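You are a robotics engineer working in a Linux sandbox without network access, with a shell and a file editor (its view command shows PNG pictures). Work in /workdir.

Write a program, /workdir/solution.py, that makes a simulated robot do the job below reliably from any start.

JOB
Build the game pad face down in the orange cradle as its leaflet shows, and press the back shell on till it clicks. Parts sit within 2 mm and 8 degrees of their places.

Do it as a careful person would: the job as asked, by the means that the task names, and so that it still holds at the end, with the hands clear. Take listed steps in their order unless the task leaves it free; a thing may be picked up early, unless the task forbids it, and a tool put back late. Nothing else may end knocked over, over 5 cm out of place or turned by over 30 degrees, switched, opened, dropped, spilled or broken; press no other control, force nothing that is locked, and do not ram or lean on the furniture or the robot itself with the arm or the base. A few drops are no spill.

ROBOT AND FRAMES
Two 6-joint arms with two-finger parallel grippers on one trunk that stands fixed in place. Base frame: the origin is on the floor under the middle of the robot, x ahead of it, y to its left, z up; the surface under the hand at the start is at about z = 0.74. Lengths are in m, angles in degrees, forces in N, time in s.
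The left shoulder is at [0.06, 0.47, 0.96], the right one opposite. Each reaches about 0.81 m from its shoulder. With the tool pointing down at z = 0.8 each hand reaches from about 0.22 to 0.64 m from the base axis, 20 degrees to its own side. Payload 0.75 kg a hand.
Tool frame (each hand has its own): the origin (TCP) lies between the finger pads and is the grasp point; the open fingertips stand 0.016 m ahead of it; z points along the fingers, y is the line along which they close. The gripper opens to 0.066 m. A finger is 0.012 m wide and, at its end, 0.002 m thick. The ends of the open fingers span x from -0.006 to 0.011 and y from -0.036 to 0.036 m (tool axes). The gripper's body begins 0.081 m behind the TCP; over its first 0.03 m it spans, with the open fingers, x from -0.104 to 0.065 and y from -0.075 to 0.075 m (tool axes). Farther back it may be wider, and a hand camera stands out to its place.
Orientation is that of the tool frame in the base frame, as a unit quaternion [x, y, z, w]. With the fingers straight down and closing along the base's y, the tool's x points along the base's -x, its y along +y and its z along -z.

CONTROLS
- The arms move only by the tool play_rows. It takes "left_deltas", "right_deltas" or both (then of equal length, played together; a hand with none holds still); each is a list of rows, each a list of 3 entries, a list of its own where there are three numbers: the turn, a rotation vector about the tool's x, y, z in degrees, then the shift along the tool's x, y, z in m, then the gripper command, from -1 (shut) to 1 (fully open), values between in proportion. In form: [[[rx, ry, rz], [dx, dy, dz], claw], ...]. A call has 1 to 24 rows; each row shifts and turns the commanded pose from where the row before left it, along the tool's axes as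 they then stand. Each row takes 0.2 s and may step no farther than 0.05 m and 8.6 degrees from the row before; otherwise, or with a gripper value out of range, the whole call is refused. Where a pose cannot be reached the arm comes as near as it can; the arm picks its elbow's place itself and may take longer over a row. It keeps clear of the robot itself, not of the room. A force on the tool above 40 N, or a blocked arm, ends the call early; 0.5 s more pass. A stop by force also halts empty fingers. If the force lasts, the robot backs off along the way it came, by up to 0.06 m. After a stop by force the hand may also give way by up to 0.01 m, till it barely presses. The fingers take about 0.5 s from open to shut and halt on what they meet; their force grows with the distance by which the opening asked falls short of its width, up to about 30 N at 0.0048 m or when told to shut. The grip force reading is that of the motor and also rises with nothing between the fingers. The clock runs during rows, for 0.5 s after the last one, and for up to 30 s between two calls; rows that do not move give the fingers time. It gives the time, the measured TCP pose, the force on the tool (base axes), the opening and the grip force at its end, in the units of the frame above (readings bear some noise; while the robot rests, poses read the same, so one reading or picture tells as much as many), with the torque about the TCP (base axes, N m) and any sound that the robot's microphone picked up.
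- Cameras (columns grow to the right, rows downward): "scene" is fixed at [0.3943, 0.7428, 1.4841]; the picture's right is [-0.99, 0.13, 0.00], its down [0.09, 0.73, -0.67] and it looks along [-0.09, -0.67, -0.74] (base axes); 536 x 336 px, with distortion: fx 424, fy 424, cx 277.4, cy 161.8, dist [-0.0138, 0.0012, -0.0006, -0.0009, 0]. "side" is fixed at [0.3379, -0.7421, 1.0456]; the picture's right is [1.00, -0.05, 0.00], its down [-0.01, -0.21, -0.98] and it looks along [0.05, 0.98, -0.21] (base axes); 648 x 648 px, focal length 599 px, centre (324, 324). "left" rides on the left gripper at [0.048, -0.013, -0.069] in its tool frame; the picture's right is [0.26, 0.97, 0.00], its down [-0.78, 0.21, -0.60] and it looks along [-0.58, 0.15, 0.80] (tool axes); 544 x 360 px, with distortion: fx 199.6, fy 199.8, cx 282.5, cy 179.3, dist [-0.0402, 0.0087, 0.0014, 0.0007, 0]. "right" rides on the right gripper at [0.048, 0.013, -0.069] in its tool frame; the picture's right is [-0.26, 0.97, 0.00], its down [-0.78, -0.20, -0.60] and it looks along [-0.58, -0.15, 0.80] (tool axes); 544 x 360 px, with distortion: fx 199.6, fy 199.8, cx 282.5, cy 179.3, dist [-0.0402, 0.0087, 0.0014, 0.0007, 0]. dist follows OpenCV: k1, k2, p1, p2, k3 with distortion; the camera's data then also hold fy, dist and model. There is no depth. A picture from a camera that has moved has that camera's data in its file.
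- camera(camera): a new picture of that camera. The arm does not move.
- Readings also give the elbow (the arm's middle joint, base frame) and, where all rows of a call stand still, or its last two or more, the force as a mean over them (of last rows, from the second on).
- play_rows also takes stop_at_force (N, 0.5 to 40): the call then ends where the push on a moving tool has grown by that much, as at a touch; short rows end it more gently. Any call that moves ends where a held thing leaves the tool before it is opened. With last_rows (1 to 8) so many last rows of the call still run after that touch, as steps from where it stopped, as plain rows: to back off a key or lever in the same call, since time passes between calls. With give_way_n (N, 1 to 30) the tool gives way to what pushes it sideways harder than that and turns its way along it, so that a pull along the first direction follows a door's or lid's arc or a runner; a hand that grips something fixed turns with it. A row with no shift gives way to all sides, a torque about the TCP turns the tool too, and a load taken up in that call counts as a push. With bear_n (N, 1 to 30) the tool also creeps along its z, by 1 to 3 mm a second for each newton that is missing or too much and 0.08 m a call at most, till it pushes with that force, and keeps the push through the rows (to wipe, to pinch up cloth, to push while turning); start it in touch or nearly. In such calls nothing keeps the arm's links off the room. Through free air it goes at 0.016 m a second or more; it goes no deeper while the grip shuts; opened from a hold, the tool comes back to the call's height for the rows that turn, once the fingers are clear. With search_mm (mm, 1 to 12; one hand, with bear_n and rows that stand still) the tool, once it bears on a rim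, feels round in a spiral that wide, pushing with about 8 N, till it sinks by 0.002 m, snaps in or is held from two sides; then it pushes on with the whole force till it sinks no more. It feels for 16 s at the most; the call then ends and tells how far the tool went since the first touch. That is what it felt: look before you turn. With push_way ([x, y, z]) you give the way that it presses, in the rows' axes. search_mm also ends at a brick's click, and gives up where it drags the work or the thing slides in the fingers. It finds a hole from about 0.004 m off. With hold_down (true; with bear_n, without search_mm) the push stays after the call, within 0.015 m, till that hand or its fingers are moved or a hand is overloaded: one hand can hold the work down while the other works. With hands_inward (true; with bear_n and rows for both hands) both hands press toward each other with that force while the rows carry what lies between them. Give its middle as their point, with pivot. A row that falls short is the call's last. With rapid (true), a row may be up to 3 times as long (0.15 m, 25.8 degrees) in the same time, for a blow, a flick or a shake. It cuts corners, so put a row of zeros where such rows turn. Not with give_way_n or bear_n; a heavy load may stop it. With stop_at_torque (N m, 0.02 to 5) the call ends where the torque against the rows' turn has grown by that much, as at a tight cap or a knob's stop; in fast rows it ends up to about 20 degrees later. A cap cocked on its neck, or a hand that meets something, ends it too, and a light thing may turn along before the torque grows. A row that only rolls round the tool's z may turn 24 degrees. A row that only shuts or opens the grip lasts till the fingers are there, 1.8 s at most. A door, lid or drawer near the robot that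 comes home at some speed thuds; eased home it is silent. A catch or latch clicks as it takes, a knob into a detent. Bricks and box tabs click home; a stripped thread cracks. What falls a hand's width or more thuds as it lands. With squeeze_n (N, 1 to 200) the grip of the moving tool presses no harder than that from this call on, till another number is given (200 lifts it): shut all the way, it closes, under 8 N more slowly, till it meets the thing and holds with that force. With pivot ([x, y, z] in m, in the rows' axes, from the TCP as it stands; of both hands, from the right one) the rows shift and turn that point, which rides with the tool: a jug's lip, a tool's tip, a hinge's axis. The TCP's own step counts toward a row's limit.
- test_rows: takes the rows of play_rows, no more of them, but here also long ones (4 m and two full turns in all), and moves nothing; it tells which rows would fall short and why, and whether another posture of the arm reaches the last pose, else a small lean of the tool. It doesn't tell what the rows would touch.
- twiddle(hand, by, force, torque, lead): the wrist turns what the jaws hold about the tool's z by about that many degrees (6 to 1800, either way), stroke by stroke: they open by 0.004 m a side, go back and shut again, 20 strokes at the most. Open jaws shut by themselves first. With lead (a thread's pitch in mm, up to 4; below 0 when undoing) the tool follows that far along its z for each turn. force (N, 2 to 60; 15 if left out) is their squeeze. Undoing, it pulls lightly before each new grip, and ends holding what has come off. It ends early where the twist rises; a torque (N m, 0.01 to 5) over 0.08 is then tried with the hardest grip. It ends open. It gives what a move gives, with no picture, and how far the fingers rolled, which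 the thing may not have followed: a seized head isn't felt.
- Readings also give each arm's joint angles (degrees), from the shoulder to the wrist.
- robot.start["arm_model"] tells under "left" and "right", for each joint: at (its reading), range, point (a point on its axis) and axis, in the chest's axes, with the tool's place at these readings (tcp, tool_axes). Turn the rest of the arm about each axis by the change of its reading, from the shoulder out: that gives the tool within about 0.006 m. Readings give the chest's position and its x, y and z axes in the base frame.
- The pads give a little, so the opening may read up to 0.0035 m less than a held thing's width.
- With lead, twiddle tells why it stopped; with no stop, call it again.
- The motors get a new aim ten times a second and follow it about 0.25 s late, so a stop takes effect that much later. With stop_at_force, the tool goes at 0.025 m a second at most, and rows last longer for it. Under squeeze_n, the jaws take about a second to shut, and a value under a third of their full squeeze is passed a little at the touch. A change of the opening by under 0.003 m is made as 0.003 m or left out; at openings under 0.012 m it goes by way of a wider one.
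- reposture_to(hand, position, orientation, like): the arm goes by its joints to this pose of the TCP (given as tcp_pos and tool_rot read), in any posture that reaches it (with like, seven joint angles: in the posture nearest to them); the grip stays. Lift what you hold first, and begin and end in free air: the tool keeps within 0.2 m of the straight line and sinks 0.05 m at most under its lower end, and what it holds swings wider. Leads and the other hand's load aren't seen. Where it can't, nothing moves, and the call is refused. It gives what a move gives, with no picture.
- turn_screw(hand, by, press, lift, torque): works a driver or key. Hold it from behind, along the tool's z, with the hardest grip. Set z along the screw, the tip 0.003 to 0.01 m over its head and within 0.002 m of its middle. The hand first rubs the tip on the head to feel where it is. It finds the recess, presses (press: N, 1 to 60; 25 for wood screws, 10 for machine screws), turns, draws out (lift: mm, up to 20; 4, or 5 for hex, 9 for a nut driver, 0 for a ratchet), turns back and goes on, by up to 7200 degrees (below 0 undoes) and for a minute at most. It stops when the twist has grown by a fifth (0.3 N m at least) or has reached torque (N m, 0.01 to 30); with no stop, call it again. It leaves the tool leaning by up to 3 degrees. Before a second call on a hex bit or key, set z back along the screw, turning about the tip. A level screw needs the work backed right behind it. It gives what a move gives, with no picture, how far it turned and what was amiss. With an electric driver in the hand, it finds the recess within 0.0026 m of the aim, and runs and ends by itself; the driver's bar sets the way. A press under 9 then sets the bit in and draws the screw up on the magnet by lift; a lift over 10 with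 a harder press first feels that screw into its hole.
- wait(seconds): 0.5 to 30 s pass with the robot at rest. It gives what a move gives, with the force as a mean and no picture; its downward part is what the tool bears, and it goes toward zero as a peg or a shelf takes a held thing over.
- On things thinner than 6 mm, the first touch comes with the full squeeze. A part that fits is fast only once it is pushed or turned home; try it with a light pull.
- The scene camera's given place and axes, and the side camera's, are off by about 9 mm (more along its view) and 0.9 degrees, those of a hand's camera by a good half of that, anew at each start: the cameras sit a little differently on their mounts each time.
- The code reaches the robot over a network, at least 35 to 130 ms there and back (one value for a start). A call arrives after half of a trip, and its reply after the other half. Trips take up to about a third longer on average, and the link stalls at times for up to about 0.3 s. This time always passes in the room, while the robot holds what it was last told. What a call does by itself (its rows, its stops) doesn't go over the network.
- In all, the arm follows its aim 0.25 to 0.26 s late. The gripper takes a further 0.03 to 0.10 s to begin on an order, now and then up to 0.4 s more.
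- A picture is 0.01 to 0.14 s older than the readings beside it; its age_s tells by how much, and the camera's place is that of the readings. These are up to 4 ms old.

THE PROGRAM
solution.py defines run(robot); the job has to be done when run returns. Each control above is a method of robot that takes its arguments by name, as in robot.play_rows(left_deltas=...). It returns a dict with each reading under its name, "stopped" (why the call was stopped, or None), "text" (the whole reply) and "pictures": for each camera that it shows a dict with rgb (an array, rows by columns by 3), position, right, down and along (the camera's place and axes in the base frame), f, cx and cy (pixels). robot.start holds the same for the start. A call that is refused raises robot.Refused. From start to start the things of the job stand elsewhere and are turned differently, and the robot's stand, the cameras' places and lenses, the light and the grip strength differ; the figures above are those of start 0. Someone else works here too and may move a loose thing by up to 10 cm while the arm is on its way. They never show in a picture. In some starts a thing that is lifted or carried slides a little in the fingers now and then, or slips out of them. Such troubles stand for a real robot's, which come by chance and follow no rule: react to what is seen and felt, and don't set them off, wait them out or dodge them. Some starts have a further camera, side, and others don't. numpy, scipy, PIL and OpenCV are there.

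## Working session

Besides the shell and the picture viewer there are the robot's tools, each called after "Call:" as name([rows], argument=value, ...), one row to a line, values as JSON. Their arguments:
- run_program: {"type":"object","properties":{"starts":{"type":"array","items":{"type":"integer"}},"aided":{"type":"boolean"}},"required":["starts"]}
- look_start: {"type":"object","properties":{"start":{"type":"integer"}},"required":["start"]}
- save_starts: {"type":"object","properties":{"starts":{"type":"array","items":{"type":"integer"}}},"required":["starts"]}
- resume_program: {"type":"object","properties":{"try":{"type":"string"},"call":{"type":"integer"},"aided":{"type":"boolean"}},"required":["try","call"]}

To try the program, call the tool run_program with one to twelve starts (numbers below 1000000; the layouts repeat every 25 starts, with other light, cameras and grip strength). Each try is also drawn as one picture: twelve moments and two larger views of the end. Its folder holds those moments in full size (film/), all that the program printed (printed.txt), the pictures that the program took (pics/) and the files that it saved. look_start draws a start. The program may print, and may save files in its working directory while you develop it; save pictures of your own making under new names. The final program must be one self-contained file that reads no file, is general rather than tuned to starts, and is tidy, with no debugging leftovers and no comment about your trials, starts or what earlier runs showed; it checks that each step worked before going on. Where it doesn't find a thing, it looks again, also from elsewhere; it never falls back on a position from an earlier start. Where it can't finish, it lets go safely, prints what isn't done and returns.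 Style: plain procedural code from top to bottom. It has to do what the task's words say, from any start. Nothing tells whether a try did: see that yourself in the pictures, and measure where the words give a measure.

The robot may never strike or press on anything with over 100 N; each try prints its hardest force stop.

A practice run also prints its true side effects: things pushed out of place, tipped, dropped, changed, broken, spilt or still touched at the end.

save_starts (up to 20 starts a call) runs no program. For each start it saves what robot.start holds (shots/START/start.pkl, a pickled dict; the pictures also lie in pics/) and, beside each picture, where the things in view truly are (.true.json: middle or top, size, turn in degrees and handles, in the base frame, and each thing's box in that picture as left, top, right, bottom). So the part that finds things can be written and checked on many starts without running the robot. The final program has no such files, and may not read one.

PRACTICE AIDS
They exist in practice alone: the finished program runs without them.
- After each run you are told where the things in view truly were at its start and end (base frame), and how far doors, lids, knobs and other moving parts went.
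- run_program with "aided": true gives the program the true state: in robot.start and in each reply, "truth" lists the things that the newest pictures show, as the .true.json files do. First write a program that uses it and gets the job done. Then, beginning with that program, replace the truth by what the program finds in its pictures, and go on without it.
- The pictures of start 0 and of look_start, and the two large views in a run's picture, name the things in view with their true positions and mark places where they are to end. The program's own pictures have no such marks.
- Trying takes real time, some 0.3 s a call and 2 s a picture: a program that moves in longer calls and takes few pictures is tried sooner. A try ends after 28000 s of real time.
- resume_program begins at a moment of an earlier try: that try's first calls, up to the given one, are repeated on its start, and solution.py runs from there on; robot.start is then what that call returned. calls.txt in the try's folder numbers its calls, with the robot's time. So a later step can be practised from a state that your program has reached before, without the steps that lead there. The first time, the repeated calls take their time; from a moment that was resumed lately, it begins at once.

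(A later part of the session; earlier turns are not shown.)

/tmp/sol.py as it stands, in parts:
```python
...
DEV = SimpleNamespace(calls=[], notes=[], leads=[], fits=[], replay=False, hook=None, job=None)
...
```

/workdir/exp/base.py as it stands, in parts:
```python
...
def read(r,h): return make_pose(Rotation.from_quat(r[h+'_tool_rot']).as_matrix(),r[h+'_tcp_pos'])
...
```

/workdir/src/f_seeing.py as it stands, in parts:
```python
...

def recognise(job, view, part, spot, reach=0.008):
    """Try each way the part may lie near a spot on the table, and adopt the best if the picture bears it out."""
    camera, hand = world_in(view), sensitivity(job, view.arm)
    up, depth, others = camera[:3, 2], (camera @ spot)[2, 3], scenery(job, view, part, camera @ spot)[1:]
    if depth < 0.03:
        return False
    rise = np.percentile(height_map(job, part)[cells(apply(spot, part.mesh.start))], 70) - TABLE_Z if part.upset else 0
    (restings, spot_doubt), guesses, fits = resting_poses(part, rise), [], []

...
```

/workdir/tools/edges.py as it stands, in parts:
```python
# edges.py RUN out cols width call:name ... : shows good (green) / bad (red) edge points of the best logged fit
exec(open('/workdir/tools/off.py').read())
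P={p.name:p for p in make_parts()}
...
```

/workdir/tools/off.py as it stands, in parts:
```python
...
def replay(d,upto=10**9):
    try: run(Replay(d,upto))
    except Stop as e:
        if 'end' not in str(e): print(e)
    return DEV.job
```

```bash
cd /workdir && cat src/g_moving.py src/h_plan.py; cat exp/devhooks.py; cat tools/build.py tools/off.py
```

```text
# ---------------------------------------------------------------- what the hands must keep clear of

STAND_FRONT, STAND_TOP = 0.175, 0.835


def hand_points(opening):
    """Points on the fingers and on the gripper's body, with its cameras, in the tool's frame."""
    points = [[(x, y, -73) for x in (-35, 0, 35) for y in np.linspace(-78, 78, 7)],
              [(x, y, z) for x, z in ((66, -73), (52, -62), (-70, -84), (-106, -92), (-106, -150), (0, -200))
               for y in (-25, 0, 25)]]
    for side in (1, -1):
        rings = [at_height(*level) for level in finger_levels(opening, side)]
        rings += [rings[-1] + share * (rings[-2] - rings[-1]) for share in (0.1, 0.2, 0.35, 0.5, 0.75)]
        points += rings + [(ring + np.roll(ring, 1, axis=0))[::2] / 2 for ring in rings]
    return np.vstack(points) * MM


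def cells(points):
    return tuple(np.clip(np.rint((points[:, :2] - MAP_CORNER) / MM), 0, MAP_SIZE - 1).astype(int).T)


def height_map(job, without=None):
    """How high the robot's stand and the known parts reach over each square millimetre."""
    heights = np.full(MAP_SIZE, TABLE_Z, np.float32)
    heights[:int((STAND_FRONT - MAP_CORNER[0]) / MM)] = STAND_TOP
    lens = SimpleNamespace(focal=10 / MM, centre=np.array([110, 110]))
    for part in job.parts:
        if part.pose is not None and part is not without:
            row, column = np.clip(np.ravel(cells(where(part)[None, :3, 3])), 110, MAP_SIZE - 110)
            above = shift(*(MAP_CORNER + (row * MM, column * MM)), TABLE_Z + 10) @ rot("z", -90) @ DOWN
            near = render(lens, [(TARGET, part.mesh, inverse(above) @ where(part))], np.zeros(2), (220, 220)).near
            window = heights[row - 110:row + 110, column - 110:column + 110]
            np.maximum(window, TABLE_Z + 10 - 1 / np.maximum(near, 0.1), out=window)
    return heights


def widened(heights, millimetres):
    return cv2.dilate(heights, np.ones((2 * millimetres + 1,) * 2, np.uint8))


def clearance(heights, points):
    return float(np.min(points[:, 2] - heights[cells(points)]))


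# ---------------------------------------------------------------- moving the arms

# A joint stays put until its command leads it by sag + friction. Per joint (degrees): a constant, the sag per
# load, the friction, and the friction per load. These are refined with every move. GIVE: how soft each one is.
LEAD = np.array([[0, 0, 0.22, 0], [0, -1.2, 0.2, 0.5], [0, -1.2, 0.15, 0.4],
                 [0, -8, 0.17, 0], [0, -8, 0.2, 0], [0, 0, 0.27, 0]], float)
LEAD_DOUBT = np.array([[0.05, 0, 0.1, 0], [0.2, 0.3, 0.1, 0.2], [0.2, 0.4, 0.1, 0.2],
                       [0.2, 6, 0.1, 2], [0.2, 6, 0.1, 2], [0.1, 0, 0.1, 0]])
GIVE = np.array([1, 1, 1, 5, 5, 5])
COMMAND_SCATTER = twist_scale(0.17, 0.5)
PARK = {"left": shift(0.3, 0.42, 1.0) @ DOWN, "right": shift(0.3, -0.42, 1.0) @ DOWN}


class Dropped(Exception):
    """The held part has slipped out of the fingers."""


def read_pose(reply, hand):
    return make_pose(Rotation.from_quat(reply[hand + "_tool_rot"]).as_matrix(), reply[hand + "_tcp_pos"])


def take_readings(job, reply):
    job.reply = reply
    for arm in job.arms:
        arm_moved(job, arm, joints_for(arm.hand, read_pose(reply, arm.hand)))
        arm.opening = reply[arm.hand + "_gripper_width"]


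def row_between(start, end, claw):
    step = to_twist(inverse(start) @ end)
    return [np.degrees(step[:3]).round(2).tolist(), step[3:].round(4).tolist(), claw]


def play(job, arm, poses, **options):
    """Take the arm's command through these poses. False if the robot cut the move short."""
    rows = []
    for pose in poses:
        while True:
            step = to_twist(inverse(arm.command) @ pose)
            pieces = np.ceil(max(np.degrees(norm(step[:3])) / 8.5, norm(step[3:]) / 0.049, 1))
            rows.append(row_between(np.eye(4), from_twist(step / pieces), arm.claw))
            arm.command = arm.command @ from_twist(np.r_[np.radians(rows[-1][0]), rows[-1][1]])
            if pieces == 1:
                break
    for first in range(0, len(rows), 24):
        take_readings(job, job.robot.play_rows(**{arm.hand + "_deltas": rows[first:first + 24]}, **options))
        cut_short = job.reply["stopped"] or "out of reach" in job.reply["text"]
        if cut_short:
            note("STOP", job.reply["stopped"])  #dev
            arm.command, arm.in_step = forward(arm.hand, arm.q + friction(arm, arm.q)[0]), False
            break
    if load_of(job, arm) and (arm.opening < 0.004 or "left the tool" in job.reply["text"]):
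        raise Dropped
    return not cut_short


def friction(arm, q):
    """For each joint the lead of the command at which it hangs slack, and the further lead at which it moves."""
    loads = gravity_loads(q)
    return arm.lead[:, 0] + arm.lead[:, 1] * loads, np.maximum(arm.lead[:, 2] + arm.lead[:, 3] * np.abs(loads), 0.05)


def joint_slopes(arm, q):
    return slopes_of(lambda angles: forward(arm.hand, angles), q)


def learn_friction(arm, ways):
    """Refine the arm's leads from where it has come to rest, its joints having last turned these ways (-1 to 1)."""
    loads = gravity_loads(arm.q)
    terms = (np.eye(6)[..., None] * np.c_[np.ones(6), loads, ways, ways * np.abs(loads)]).reshape(6, -1)
    scatter = np.linalg.inv(joint_slopes(arm, arm.q)) * COMMAND_SCATTER
    noise = scatter @ scatter.T + np.diag((0.04 + friction(arm, arm.q)[1] * (1.08 - np.abs(ways))) ** 2)
    arm.lead_doubt[::4, ::4] += np.eye(6) * (0.01 + 0.01 * min(norm(arm.q - arm.learnt_at), 10)) ** 2
    shared = arm.lead_doubt @ terms.T
    gain = shared @ np.linalg.inv(terms @ shared + noise)
    miss = joints_for(arm.hand, arm.command) - arm.q - terms @ arm.lead.ravel()
    note_lead(arm, ways, miss)  #dev
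    arm.lead += (gain @ miss).reshape(6, 4) / max(1, np.abs(miss).max())
    arm.lead_doubt -= gain @ shared.T
    arm.learnt_at = arm.q


def get_in_step(job, arm):
    """In free air, give the arm an absolute command, so that the program knows what it is aiming at."""
    pose = forward(arm.hand, arm.q + friction(arm, arm.q)[0])
    try:
        take_readings(job, job.robot.reposture_to(hand=arm.hand, position=pose[:3, 3].tolist(),
                                                  orientation=Rotation.from_matrix(pose[:3, :3]).as_quat().tolist()))
    except job.robot.Refused:
        return
    arm.command, arm.in_step = pose, True


def claw_for(opening):
    return float(np.clip(opening / 0.033 - 1, -1, 1))


def set_jaws(job, arm, opening, squeeze=200):
    arm.claw = claw_for(opening)
    play(job, arm, [arm.command], squeeze_n=squeeze)


def route(job, arm, goal, margin):
    """Tool poses, a row apart, that lead to the goal with this margin over everything on the way."""
    load, start = load_of(job, arm), where(arm)
    heights, points = widened(height_map(job, load), 12), hand_points(arm.opening)
    if load:
        points = np.vstack([points, apply(load.pose, np.vstack([load.mesh.start, load.mesh.middle]))])
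    angles = np.linspace(joints_for(arm.hand, start), joints_for(arm.hand, goal), 41)
    wrists = np.linspace(apply(start, (0, 0, -HAND_LENGTH)), apply(goal, (0, 0, -HAND_LENGTH)), 41)
    poses = [make_pose(forward(arm.hand, q)[:3, :3], wrist) @ shift(0, 0, HAND_LENGTH) for q, wrist in zip(angles, wrists)]
    places = np.array([pose[:2, 3] for pose in poses])
    needed = np.array([max(0, margin - clearance(heights, apply(pose, points))) for pose in poses])
    lifts = np.max(needed - 0.5 * np.linalg.norm(places - places[:, None], axis=2), axis=1)
    poses = ([shift(0, 0, lift) @ start for lift in np.arange(0, lifts[0], 0.002)]
             + [shift(0, 0, lift) @ pose for lift, pose in zip(lifts, poses)]
             + [shift(0, 0, lift) @ goal for lift in np.arange(0, lifts[-1], 0.002)[::-1]])
    effort = np.cumsum([0] + [max(angle_between(a, b) / 7.5, norm(a[:3, 3] - b[:3, 3]) / 0.035, 1e-6)
                              for a, b in zip(poses, poses[1:])])
    pace = np.cumsum([0.25, 0.6] + [1] * int(np.ceil(max(effort[-1] - 1.7, 0))) + [0.6, 0.25])
    stops = np.minimum(np.interp(pace / pace[-1] * effort[-1], effort, np.arange(len(poses))), len(poses) - 1.000001)
    return [poses[int(stop)] @ from_twist(stop % 1 * to_twist(inverse(poses[int(stop)]) @ poses[int(stop) + 1]))
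            for stop in stops]


def travel(job, arm, goal):
    """Move through free air to a tool pose, after parking the other arm. False if it doesn't get there."""
    for other in job.arms:
        if other is not arm and not other.parked and goal is not PARK[arm.hand]:
            travel(job, other, PARK[other.hand])
    for margin in (0.02, 0.045):
        if not arm.in_step:
            low = clearance(height_map(job, load_of(job, arm)), apply(where(arm), hand_points(arm.opening)))
            if low < 0.04:
                play(job, arm, [shift(0, 0, lift) @ arm.command for lift in (0.01, 0.025, 0.04)])
            get_in_step(job, arm)
        path = np.array([arm.q] + [motor_angles(arm, pose) for pose in route(job, arm, goal, margin)])
        commands = []
        for q, step in zip(path[1:], np.diff(path, axis=0)):
            slack, band = friction(arm, q)
            commands.append(forward(arm.hand, q + slack + band * np.tanh(step / 0.05)))
        arrived = play(job, arm, commands + commands[-1:])
        arm.parked = arrived and goal is PARK[arm.hand]
        if arrived:
            learn_friction(arm, np.tanh((path[-1] - path[-2]) / 0.3))
            return True
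    return False


def make_gauge(frame, degrees, millimetres):
    """Matrix that gives a twist of the tool a length over 1 where this frame in it strays by more than these."""
    return adjoint(inverse(frame)) / twist_scale(degrees, millimetres)[:, None]


def nudge(job, arm, goal, touching=False):
    """One short, straight move. Gives how far (mm) the fingertips have stayed above the goal."""
    wanted = motor_angles(arm, goal)
    slopes, (slack, band), step = joint_slopes(arm, wanted), friction(arm, wanted), wanted - arm.q
    length = max(norm(slopes[3:] @ step) / 0.012, np.degrees(norm(slopes[:3] @ step)) / 4)
    shares = np.sin(np.linspace(0, np.pi / 2, int(1.5 * length) + 2)) if length > 0.25 else [1]
    ways = np.tanh(1.5 * step / np.linalg.norm(np.linalg.inv(slopes) * COMMAND_SCATTER, axis=1))
    play(job, arm, [forward(arm.hand, wanted + slack + ways * band + (share - 1) * step) for share in shares])
    short = (apply(where(arm), FINGERTIP) - apply(goal, FINGERTIP))[2] / MM
    if arm.in_step and not touching and short < 2:
        learn_friction(arm, ways)
    note("  nudge", step, "miss", (apply(where(arm), FINGERTIP) - apply(goal, FINGERTIP)) * 1e3)  #dev
    return short


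def settle(job, arm, goal, gauge, tries):
    """Nudge the tool until it is at the goal, as near as the gauge asks. False if something holds it up."""
    held_up = 0
    for done in range(tries):
        if norm(gauge @ to_twist(inverse(goal) @ where(arm))) < 1 + 0.5 * done / tries:
            break
        held_up = held_up + 1 if nudge(job, arm, goal) > 2.5 else 0
        if held_up == 2 or not arm.in_step:
            return False
    return True


def rub(job, arm, goal):
    """Slide toward a tool pose while pressing down lightly and swinging from side to side."""
    fall = -(where(arm)[:3, :3] @ joint_slopes(arm, arm.q)[3:])[2]
    press, (slack, band) = GIVE * fall * 2.5 * MM / (GIVE * fall @ fall), friction(arm, arm.q)
    path = np.linspace(arm.q, motor_angles(arm, goal), 9)
    path[1::2, 0] += np.degrees(1.7 * MM / norm(goal[:2, 3] - SHOULDER[arm.hand][:2])) * np.array([1, -1, 1, -1])
    ways, commands = np.sign(press), []
    for q, step in zip(path[1:], np.diff(path, axis=0)):
        ways = np.clip(ways + step / 0.01, -1, 1)
        commands.append(forward(arm.hand, q + slack + press + band * ways))
    play(job, arm, commands)

# ---------------------------------------------------------------- choosing a hand and a grasp

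LEANS = (0, 10, -10, 19, -19, 27, -27, 34, -34, 40, -40, 46, -46)
TOPPLED_LEANS = LEANS + tuple(range(54, 307, 14))
WIDEST, TAKING_GAPE, LEAVING_GAPE = 0.066, 0.008, 0.0035
RELAY_COST = 3


def tip_height(pose):
    """Height of the lower corner of the fingertips."""
    return float(apply(pose, [FINGERTIP * (0, 0, 1), FINGERTIP * (2, 0, 1)])[:, 2].min())


def is_toppled(part):
    return part.kind == "key" and tilt_of(where(part)) > 30


def grasps_of(part):
    """Ways to hold a part: the tool's pose in its frame, the width gripped, and the costs of holding and seating."""
    grasps = []
    for (x, y, z, turn, width), lean in product(part.grips, TOPPLED_LEANS if is_toppled(part) else LEANS):
        off_centre = (x / 35) ** 2 + ((y - part.grips[0][1]) / 12) ** 2 * (turn % 180 == 90)
        pose = (shift(x * MM, y * MM, z * MM) @ rot("z", turn) @ rot("y", lean) @ DOWN
                @ shift(*((0, 0, part.bite * MM) - FINGERTIP)))
        hidden_stem = (part.name == "direction key") * min(max(lean + 10, 0) / 7, 3)
        grasps.append(SimpleNamespace(
            pose=shift(0, 0, max(0, part.floor * MM - tip_height(pose))) @ pose, width=width * MM, cost=off_centre,
            seating_cost=hidden_stem + (wrap(lean) / (29 if part.kind == "key" else 34)) ** 4))
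    return grasps


def obstacles(job, part):
    """Height maps: of what is known, of that with a slope round it, and of a heap on all but the bare mat."""
    stumps = cv2.morphologyEx(np.uint8(job.stumps), cv2.MORPH_OPEN, np.ones((3, 3), np.uint8))
    known = np.maximum(height_map(job, part), np.float32(TABLE_Z + STUMP_HEIGHT * stumps))
    unknown = ~job.bare & (widened(height_map(job), 5) < TABLE_Z + MM)
    depth = cv2.distanceTransform(np.uint8(unknown), cv2.DIST_L2, 3)
    sloped = np.max([widened(known, reach) - 1.2 * MM * (reach - 1) for reach in range(1, 6)], axis=0)
    return widened(known, 1), sloped, widened(TABLE_Z + np.minimum(2 * MM * depth, 0.2), 4)


def strain(arm, pose, points, maps):
    """How near a tool pose comes to the arm's limits and to obstacles; infinite if it can't be taken."""
    q = joints_for(arm.hand, pose)
    room = np.minimum(np.minimum(q, q - arm.errors[:6]) - JOINT_LOW, JOINT_HIGH - q + arm.errors[:6])
    if room.min() < 0:
        return np.inf
    points = apply(pose, points)
    hard, near, heap = (-clearance(heights, points) - 2 * MM for heights in maps)
    stand = np.hypot(*np.maximum(points[:, ::2] - (STAND_FRONT, STAND_TOP), 0).T).min()
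    if hard > 0.01 or stand < 0.004:
        return np.inf
    return float(np.maximum(0, 1 - room / (10, 10, 35, 50, 25, 15)) ** 2 @ (1, 1, 5, 1, 2, 1) + max(0, 5 - stand / 0.003)
                 + (tilt_of(DOWN @ pose) / 40) ** 2 + (hard > 0) * (12 + 3 * hard / MM) + np.clip(near / 0.003 + 0.7, 0, 2.5) + np.clip(heap / 0.01, 0, 3))


def bad_luck(job, pose):
    """A cost for a tool pose that is like those at which a look or a grasp has failed."""
    return sum(3 * np.exp(-(angle_between(pose, failed) / 30) ** 2 - (norm((pose - failed)[:3, 3]) / 0.015) ** 2)
               for failed in job.failed)


def alike_turns(part):
    return [rot("z", turn) for turn in np.arange(part.turns) * 360 / part.turns]


def strains_at(job, part, pose, grasps, gape, maps):
    """Strain of each arm, with each grasp, at each of the part's equivalent turns."""
    turned = [pose @ turn for turn in alike_turns(part)]
    points = {width: hand_points(min(width + gape, WIDEST)) for width in {grasp.width for grasp in grasps}}
    strains = np.array([[[strain(arm, at @ grasp.pose, points[grasp.width], maps) for at in turned] for grasp in grasps]
                        for arm in job.arms])
    for hand, choice, turn in np.argwhere(strains < 12):
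        strains[hand, choice, turn] += bad_luck(job, turned[turn] @ grasps[choice].pose)
    return strains


def base_of(job, part):
    return job.cradle if part is job.shell else job.shell


def footprint(job, part):
    """The cells of the map that come free when a part is lifted. Under pads and the board there may be rests."""
    own = (height_map(job) > TABLE_Z + MM) & (height_map(job, part) < TABLE_Z + MM)
    return grow(own, 2 * FREE_MARGIN + 2) & (part.kind in ("shell", "lid", "key")) & (part.parent is None)


def free_spots(job, part, yaws):
    """Poses on the bare mat with room for a part and the fingers round it."""
    others = height_map(job, part) > TABLE_Z + MM
    free = (job.free | footprint(job, part)) & ~grow(others, FREE_MARGIN)
    room = (cv2.distanceTransform(np.uint8(free), cv2.DIST_L2, 3) + FREE_MARGIN) * MM
    spine = np.outer(np.linspace(-0.5, 0.5, 9), (abs(part.size[0] - part.size[1]), 0, 0))
    spots = [shift(x, y, TABLE_Z) @ rot("z", yaw)
             for x, y, yaw in product(np.arange(0.24, 0.58, 0.012), np.arange(-0.3, 0.3, 0.012), yaws)]
    return [spot for spot in spots if room[cells(apply(spot, spine))].min() > part.size[1] / 2 + 0.013]


def relay_spots(job, part, seat, hands):
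    """Some different poses on the mat, in easy reach of these hands, at which to take a new hold of a part."""
    extras = range(0, 360, 60) if is_toppled(part) else (0, 45, -45, 90) if part.turns <= 2 else (0,)
    start, chosen = middle_of(part), []
    for spot in sorted(free_spots(job, part, [yaw_of(seat) + extra for extra in extras]),
                       key=lambda spot: 0.1 * norm(spot[:2, 3] - start[:2])
                       + max(abs(norm(spot[:2, 3] - SHOULDER[hand][:2]) - 0.5) for hand in hands)):
        if len(chosen) < 18 and all(norm((spot - other)[:3, 3]) > 0.035 or angle_between(spot, other) > 1 for other in chosen):
            chosen.append(spot)
    return chosen + [spot @ laid_down(part, rot("x", 100)) for spot in chosen if is_toppled(part)]


def make_plan(job, part):
    """The hand and grasp that take a part to its seat or, if no one grasp does that well, to a spot in between."""
    grasps, maps, start = grasps_of(part), obstacles(job, part), where(part)
    seat = where(base_of(job, part)) @ shift(0, 0, part.let_go * MM) @ part.seat
    taking = strains_at(job, part, start, grasps, TAKING_GAPE, maps)
    for hand, choice, turn in np.argwhere(taking < np.inf):
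        arm, pose = job.arms[hand], start @ rot("z", turn * 360 / part.turns) @ grasps[choice].pose
        taking[hand, choice, turn] += 0.3 * arm.parked + 0.5 * np.sqrt(angle_between(where(arm), pose) / 180)
    seating = strains_at(job, part, seat, grasps, LEAVING_GAPE, maps).min(axis=2)
    holding = np.array([grasp.cost for grasp in grasps])
    first, last = taking.min(axis=2) + holding, seating + [grasp.seating_cost for grasp in grasps]
    best, best_spot, easiest = first + last, None, (last + holding).min()
    if best.min() > first.min() + easiest + RELAY_COST + 0.5:
        for spot in relay_spots(job, part, seat, [HANDS[costs.min(axis=1).argmin()] for costs in (first, last)]):
            between = strains_at(job, part, spot, grasps, TAKING_GAPE, maps).min(axis=2)
            onward = (between + last + holding).min() if tilt_of(spot) < 1 else easiest + 4 * RELAY_COST
            costs = first + between + onward + RELAY_COST
            if costs.min() < best.min():
                best, best_spot = costs, spot
    if best.min() == np.inf:
        return None
    hand, choice = np.unravel_index(best.argmin(), best.shape)
    grasp, turn = grasps[choice], alike_turns(part)[taking[hand, choice].argmin()]
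    note("plan", part.name, HANDS[hand], part.grips[choice * len(part.grips) // len(grasps)], "lean", TOPPLED_LEANS[choice % (len(grasps) // len(part.grips))], "tilt", round(tilt_of(start)), "cost", best.min(), "spot", None if best_spot is None else (best_spot[:2, 3], round(tilt_of(best_spot))), "q", joints_for(HANDS[hand], start @ turn @ grasp.pose).round())  #dev
    return SimpleNamespace(arm=job.arms[hand], grasp=turn @ grasp.pose, width=grasp.width, spot=best_spot, start=start,
                           strain=seating[hand, choice])




import pickle as _pickle, time as _time, os as _os, traceback as _tb
np.set_printoptions(precision=2, suppress=True, linewidth=200)
DEV = SimpleNamespace(calls=[], notes=[], leads=[], fits=[], replay=False, hook=None, job=None)
_U = np.array([57.296] * 3 + [1e3] * 3)
def note(*a):
    s = f"[{len(DEV.calls)}] " + " ".join(f"{x:.2f}" if isinstance(x, (float, np.floating)) else str(x) for x in a)
    DEV.notes.append(s)
def note_fit(what, job, view, part, fit, pose):
    if DEV.hook: DEV.hook(what, job, view, part, fit, pose)
    if fit is None: return note("  " + what, part.name, "none")
    note("  " + what, part.name, f"s{fit.share:.2f} q{fit.quality:.2f} n{fit.count} t{fit.tint:.2f} d{norm(fit.pose[:3, 3]):.2f}", to_twist(inverse(pose) @ fit.pose) * _U)
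    DEV.fits.append(dict(call=len(DEV.calls), what=what, name=part.name, hand=view.arm.hand, q=view.arm.q, eye=view.arm.eye, held=getattr(load_of(job, view.arm), 'name', None), fit=vars(fit), prior=pose, opening=view.arm.opening, gains=view.arm.gains, world=world_in(view), others={p.name: where(p) for p in job.parts if p.pose is not None}))
def note_lead(arm, step, miss):
    DEV.leads.append((arm.hand, arm.q, joints_for(arm.hand, arm.command), step, miss, len(DEV.calls)))
RESUME = None
def _truth(part):
    n = {'circuit board': 'pad circuit board'}.get(part.name, 'menu key' if 'menu key' in part.name else 'pad button' if part.name.endswith('button') else part.name)
    T = [t for t in (DEV.calls[-1][2].get('truth') or []) if t['name'] == n] if DEV.calls and not isinstance(DEV.calls[-1][2], str) else []
    return min(T, key=lambda t: norm(t['centre'] - where(part)[:3, 3])) if T and part.pose is not None else None
def truth_of(part):
    t = _truth(part)
    return f"TRUE {[round(x * 1e3) for x in t['centre']]} y{t['yaw']:.0f} t{t['tilt']}" if t else ""
def true_done(part):
    t = _truth(part)
    return bool(t) and t['foot_top_z'][0] < .7535 + (part.seat[2, 3] if part.kind != 'shell' else 0) and t['tilt'] < 8 and t['foot_top_z'][0] > .745
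def checkpoint(job, part):
    note("=====", part.name, "t", job.reply["time_s"])
    if not DEV.replay:
        d = dict(vars(job)); d.pop("robot"); d["reply"] = dict(job.reply); d["bare"] = np.packbits(job.bare)
        _pickle.dump(d, open(f"ck_{job.parts.index(part) if 0 else [p.name for p in job.parts].index(part.name)}.pkl", "wb"))
def resumed(robot):
    if RESUME is None: return None
    d = _pickle.loads(RESUME); d["bare"] = np.unpackbits(d["bare"]).reshape(MAP_SIZE) > 0
    DEV.job = SimpleNamespace(robot=robot, **d)
    for p, n in zip(DEV.job.parts, make_parts()):
        for k, v in vars(n).items():
            if k in KINDS[n.kind] or k == "grips" or not hasattr(p, k) or k == "mesh" and p.kind != "shell": setattr(p, k, v)
    return DEV.job
class _Rec:
    def __init__(s, robot): s.r = robot; s.start = robot.start; s.Refused = robot.Refused
    def __getattr__(s, name):
        def f(**kw):
            try: r = getattr(s.r, name)(**kw)
            except s.r.Refused as e:
                DEV.calls.append((name, kw, str(e))); note("REFUSED", name, e); raise
            c = dict(r)
            if c.get('pictures'): c['pictures'] = {k: {**p, 'rgb': cv2.imencode('.png', p['rgb'])[1]} for k, p in c['pictures'].items()}
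            DEV.calls.append((name, kw, c))
            odd = [l for l in r.get('text', '').split('\n') if name != 'camera' and 'every row' not in l and not l.startswith(('time_s', 'left', 'right', 'chest', 'stops so far'))]
            if odd: note("TEXT", name, " | ".join(odd)[:300])
            return r
        return f
_run = run
def run(robot):
    t = _time.time(); c = _time.process_time()
    try: _run(_Rec(robot))
    except Exception:
        note(_tb.format_exc()); raise
    finally:
        if not DEV.replay:
            note("real", _time.time() - t, "cpu", _time.process_time() - c)
            open('notes.txt', 'w').write("\n".join(DEV.notes) + "\n")
            _pickle.dump(dict(start=dict(robot.start), calls=DEV.calls, leads=DEV.leads, fits=DEV.fits, resume=RESUME), open('log.pkl', 'wb'))
import glob,sys,re
def build(final=False,extra=()):
    s="\n\n".join(open(f).read().strip('\n')+"\n" for f in sorted(glob.glob('/workdir/src/*.py'))+list(extra))
    if final: return "".join(l for l in s.splitlines(True) if not l.rstrip().endswith('#dev'))
    return s+open('/workdir/exp/devhooks.py').read()
if __name__=='__main__':
    s=build('final' in sys.argv,[a for a in sys.argv[1:] if a.endswith('.py')])
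    for a in sys.argv[1:]:
        if a.endswith('.pkl'):
            import zlib,base64,pickle,os
            b=open(a,'rb').read();s+=f"import zlib,base64\nRESUME=zlib.decompress(base64.b64decode({base64.b64encode(zlib.compress(b))}))\n"
            t=pickle.loads(b)['reply']['time_s'];L=[l.split() for l in open(os.path.dirname(a)+'/calls.txt') if l[0].isdigit()]
            i=min(range(len(L)),key=lambda i:abs(float(L[i][1])-t)+10*(L[i][3]=='camera'))
            while i+1<len(L) and L[i+1][3]=='camera': i+=1
            print('resume at call',L[i])
    compile(s,'solution.py','exec')
    open('/workdir/solution.py','w').write(s);print(s.count('\n'),'lines')
import sys,pickle,time,json,glob
sys.path.insert(0,'/workdir/tools')
import build as _b, truth as _t
_src=_b.build();open('/tmp/sol.py','w').write(_src)
exec(compile(_src,'/tmp/sol.py','exec'))
DEV.replay=True
def overlay(view,bodies,owner=None,margin=20,gam=.7):
    c,s=window_for(view,bodies,owner,margin) if owner is not None else (np.zeros(2,int),view.size)
    z=4 if s.max()<150 else 2 if s.max()<400 else 1
    d=render(view,bodies,c,s,z);im=np.clip(cut_out(view,c,s),0,255)
    im=cv2.resize((255*(im/255)**gam).astype('u1'),None,fx=z,fy=z,interpolation=cv2.INTER_CUBIC)
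    n=d.normal[d.face];pa=d.paint[d.face];e=np.zeros(d.face.shape,bool)
    e[1:]|=(np.abs(n[1:]-n[:-1]).sum(2)>.62)|(pa[1:]!=pa[:-1])|(np.abs(d.near[1:]-d.near[:-1])>.3);e[:,1:]|=(np.abs(n[:,1:]-n[:,:-1]).sum(2)>.62)|(pa[:,1:]!=pa[:,:-1])|(np.abs(d.near[:,1:]-d.near[:,:-1])>.3)
    im[e]=im[e]*.45+np.array([255,0,0])*.55
    return im[:,:,::-1].copy()
def sheet(ims,out,cols,w,labels=None):
    h=int(w*np.median([i.shape[0]/i.shape[1] for i in ims]));o=[]
    for n,i in enumerate(ims):
        k=min(w/i.shape[1],h/i.shape[0]);i=cv2.resize(i,None,fx=k,fy=k,interpolation=cv2.INTER_AREA if k<1 else cv2.INTER_LINEAR)[:h,:w]
        o.append(np.pad(i,((0,h-i.shape[0]),(0,w-i.shape[1]),(0,0))))
        if labels: cv2.putText(o[-1],str(labels[n]),(2,12),0,.42,(0,255,255),1)
    while len(o)%cols:o.append(o[0]*0)
    cv2.imwrite(out,np.vstack([np.hstack(o[i:i+cols]) for i in range(0,len(o),cols)]))
class Stop(BaseException): pass
class Replay:
    class Refused(Exception): pass
    def __init__(s,d,upto=10**9):
        s.L=pickle.load(open(glob.glob(f'/workdir/runs/{d}*/log.pkl')[0] if '_' not in d else f'/workdir/runs/{d}/log.pkl','rb'));s.start=s.L['start'];s.i=0;s.upto=upto
        globals()['RESUME']=s.L.get('resume')
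        DEV.calls.clear();DEV.notes.clear();DEV.fits.clear();DEV.leads.clear()
    def __getattr__(s,name):
        def f(**kw):
            if s.i>=min(s.upto,len(s.L['calls'])): raise Stop('end')
            n,k,r=s.L['calls'][s.i];s.i+=1
            if n!=name: raise Stop(f'diverged at {s.i}: {n} vs {name}')
            if isinstance(r,str): raise s.Refused(r)
            r=dict(r)
            if r.get('pictures'): r['pictures']={k:{**p,'rgb':cv2.imdecode(p['rgb'],1)} for k,p in r['pictures'].items()}
            return r
        return f
def replay(d,upto=10**9):
    try: run(Replay(d,upto))
    except Stop as e:
        if 'end' not in str(e): print(e)
    return DEV.job
```

```bash
cd /workdir && export OMP_NUM_THREADS=1 OPENBLAS_NUM_THREADS=1 && cat > /tmp/t1.py <<'E'
import sys,time
exec(open('/workdir/tools/off.py').read())
for d in sys.argv[1:]:
    t=time.time()
    job=replay(d,40)
    print(d,len(DEV.calls),time.time()-t)
    print("\n".join(n[:170] for n in DEV.notes if not any(k in n for k in ('nudge','recognise','track','TEXT'))))
    print([(p.name,p.pose is not None) for p in job.parts if p.pose is None])
E
(python /tmp/t1.py 020_start121 > /tmp/a.txt 2>&1 &  python /tmp/t1.py 020_start117 > /tmp/b.txt 2>&1; wait); cat /tmp/a.txt /tmp/b.txt
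```

```text
020_start121 40 34.085448026657104
[0] eye left 0.99 0.89 [0.86 0.92 0.91]
[0] eye right 0.96 0.83 [0.88 0.91 0.91]
[16] ===== front shell t 34.70
[16] plan front shell left (0, 0, 9, 0, 58) lean 0 tilt 0 cost 5.67 spot (array([0.43, 0.11]), 0) q [-36.  49.  72.   0.  59.  43.]
[18] plan front shell left (0, 0, 9, 0, 58) lean 0 tilt 0 cost 5.40 spot (array([0.43, 0.11]), 0) q [-36.  49.  72.   0.  60.  43.]
[26] closed 57.00 of 58.00 force 22.50 [-3.0, 0.6, 5.4]
[31] put down at 0.93 TRUE [435, 109, 752] y-135 t0
[34] plan front shell right (20, 0, 9, 0, 58) lean 27 tilt 0 cost 3.06 spot None q [  60.   62.   51.  -11.   42. -158.]
[38] plan front shell right (20, 0, 9, 0, 58) lean 27 tilt 0 cost 2.22 spot None q [  60.   61.   52.  -10.   41. -158.]
[]
020_start117 40 34.79773497581482
[0] eye left 0.99 0.86 [0.98 0.96 0.92]
[0] eye right 0.99 0.81 [0.89 0.92 0.9 ]
[16] ===== front shell t 37.00
[16] plan front shell right (0, 0, 9, 0, 58) lean 0 tilt 0 cost 1.02 spot None q [ 59.  56.  56.  -0.  67. -30.]
[19] plan front shell right (0, 0, 9, 0, 58) lean 0 tilt 0 cost 0.44 spot None q [ 59.  57.  55.  -0.  68. -30.]
[23] closed 57.00 of 58.00 force 22.10 [-1.3, -3.6, 3.7]
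[32] at gate [-0.11 -0.07 -0.17  0.21  1.55 10.05] TRUE [465, -62, 770] y-90 t0
[33]    lower [ 0.06  0.09 -0.03 -0.76  0.51  7.54] [4.4, 2.7, 6.4]
[34]    rub [ 0.06 -0.07  0.11  1.61 -0.81  6.15] [5.5, 7.4, -1.4]
[35]    lower [ 0.07  0.09  0.11  1.06 -0.58  6.16] [-8.9, -9.2, 6.1]
[36]    rub [-0.01  0.01 -0.24  3.45 -1.4   3.29] [8.7, 7.2, -3.5]
[37]    lower [-0.02 -0.14 -0.21  2.48 -0.2   2.41] [-7.7, -9.5, 4.7]
[('white button', False)]
```

```bash
cd /workdir && python tools/build.py && cp -r src exp/src021
```

```text
1867 lines
```

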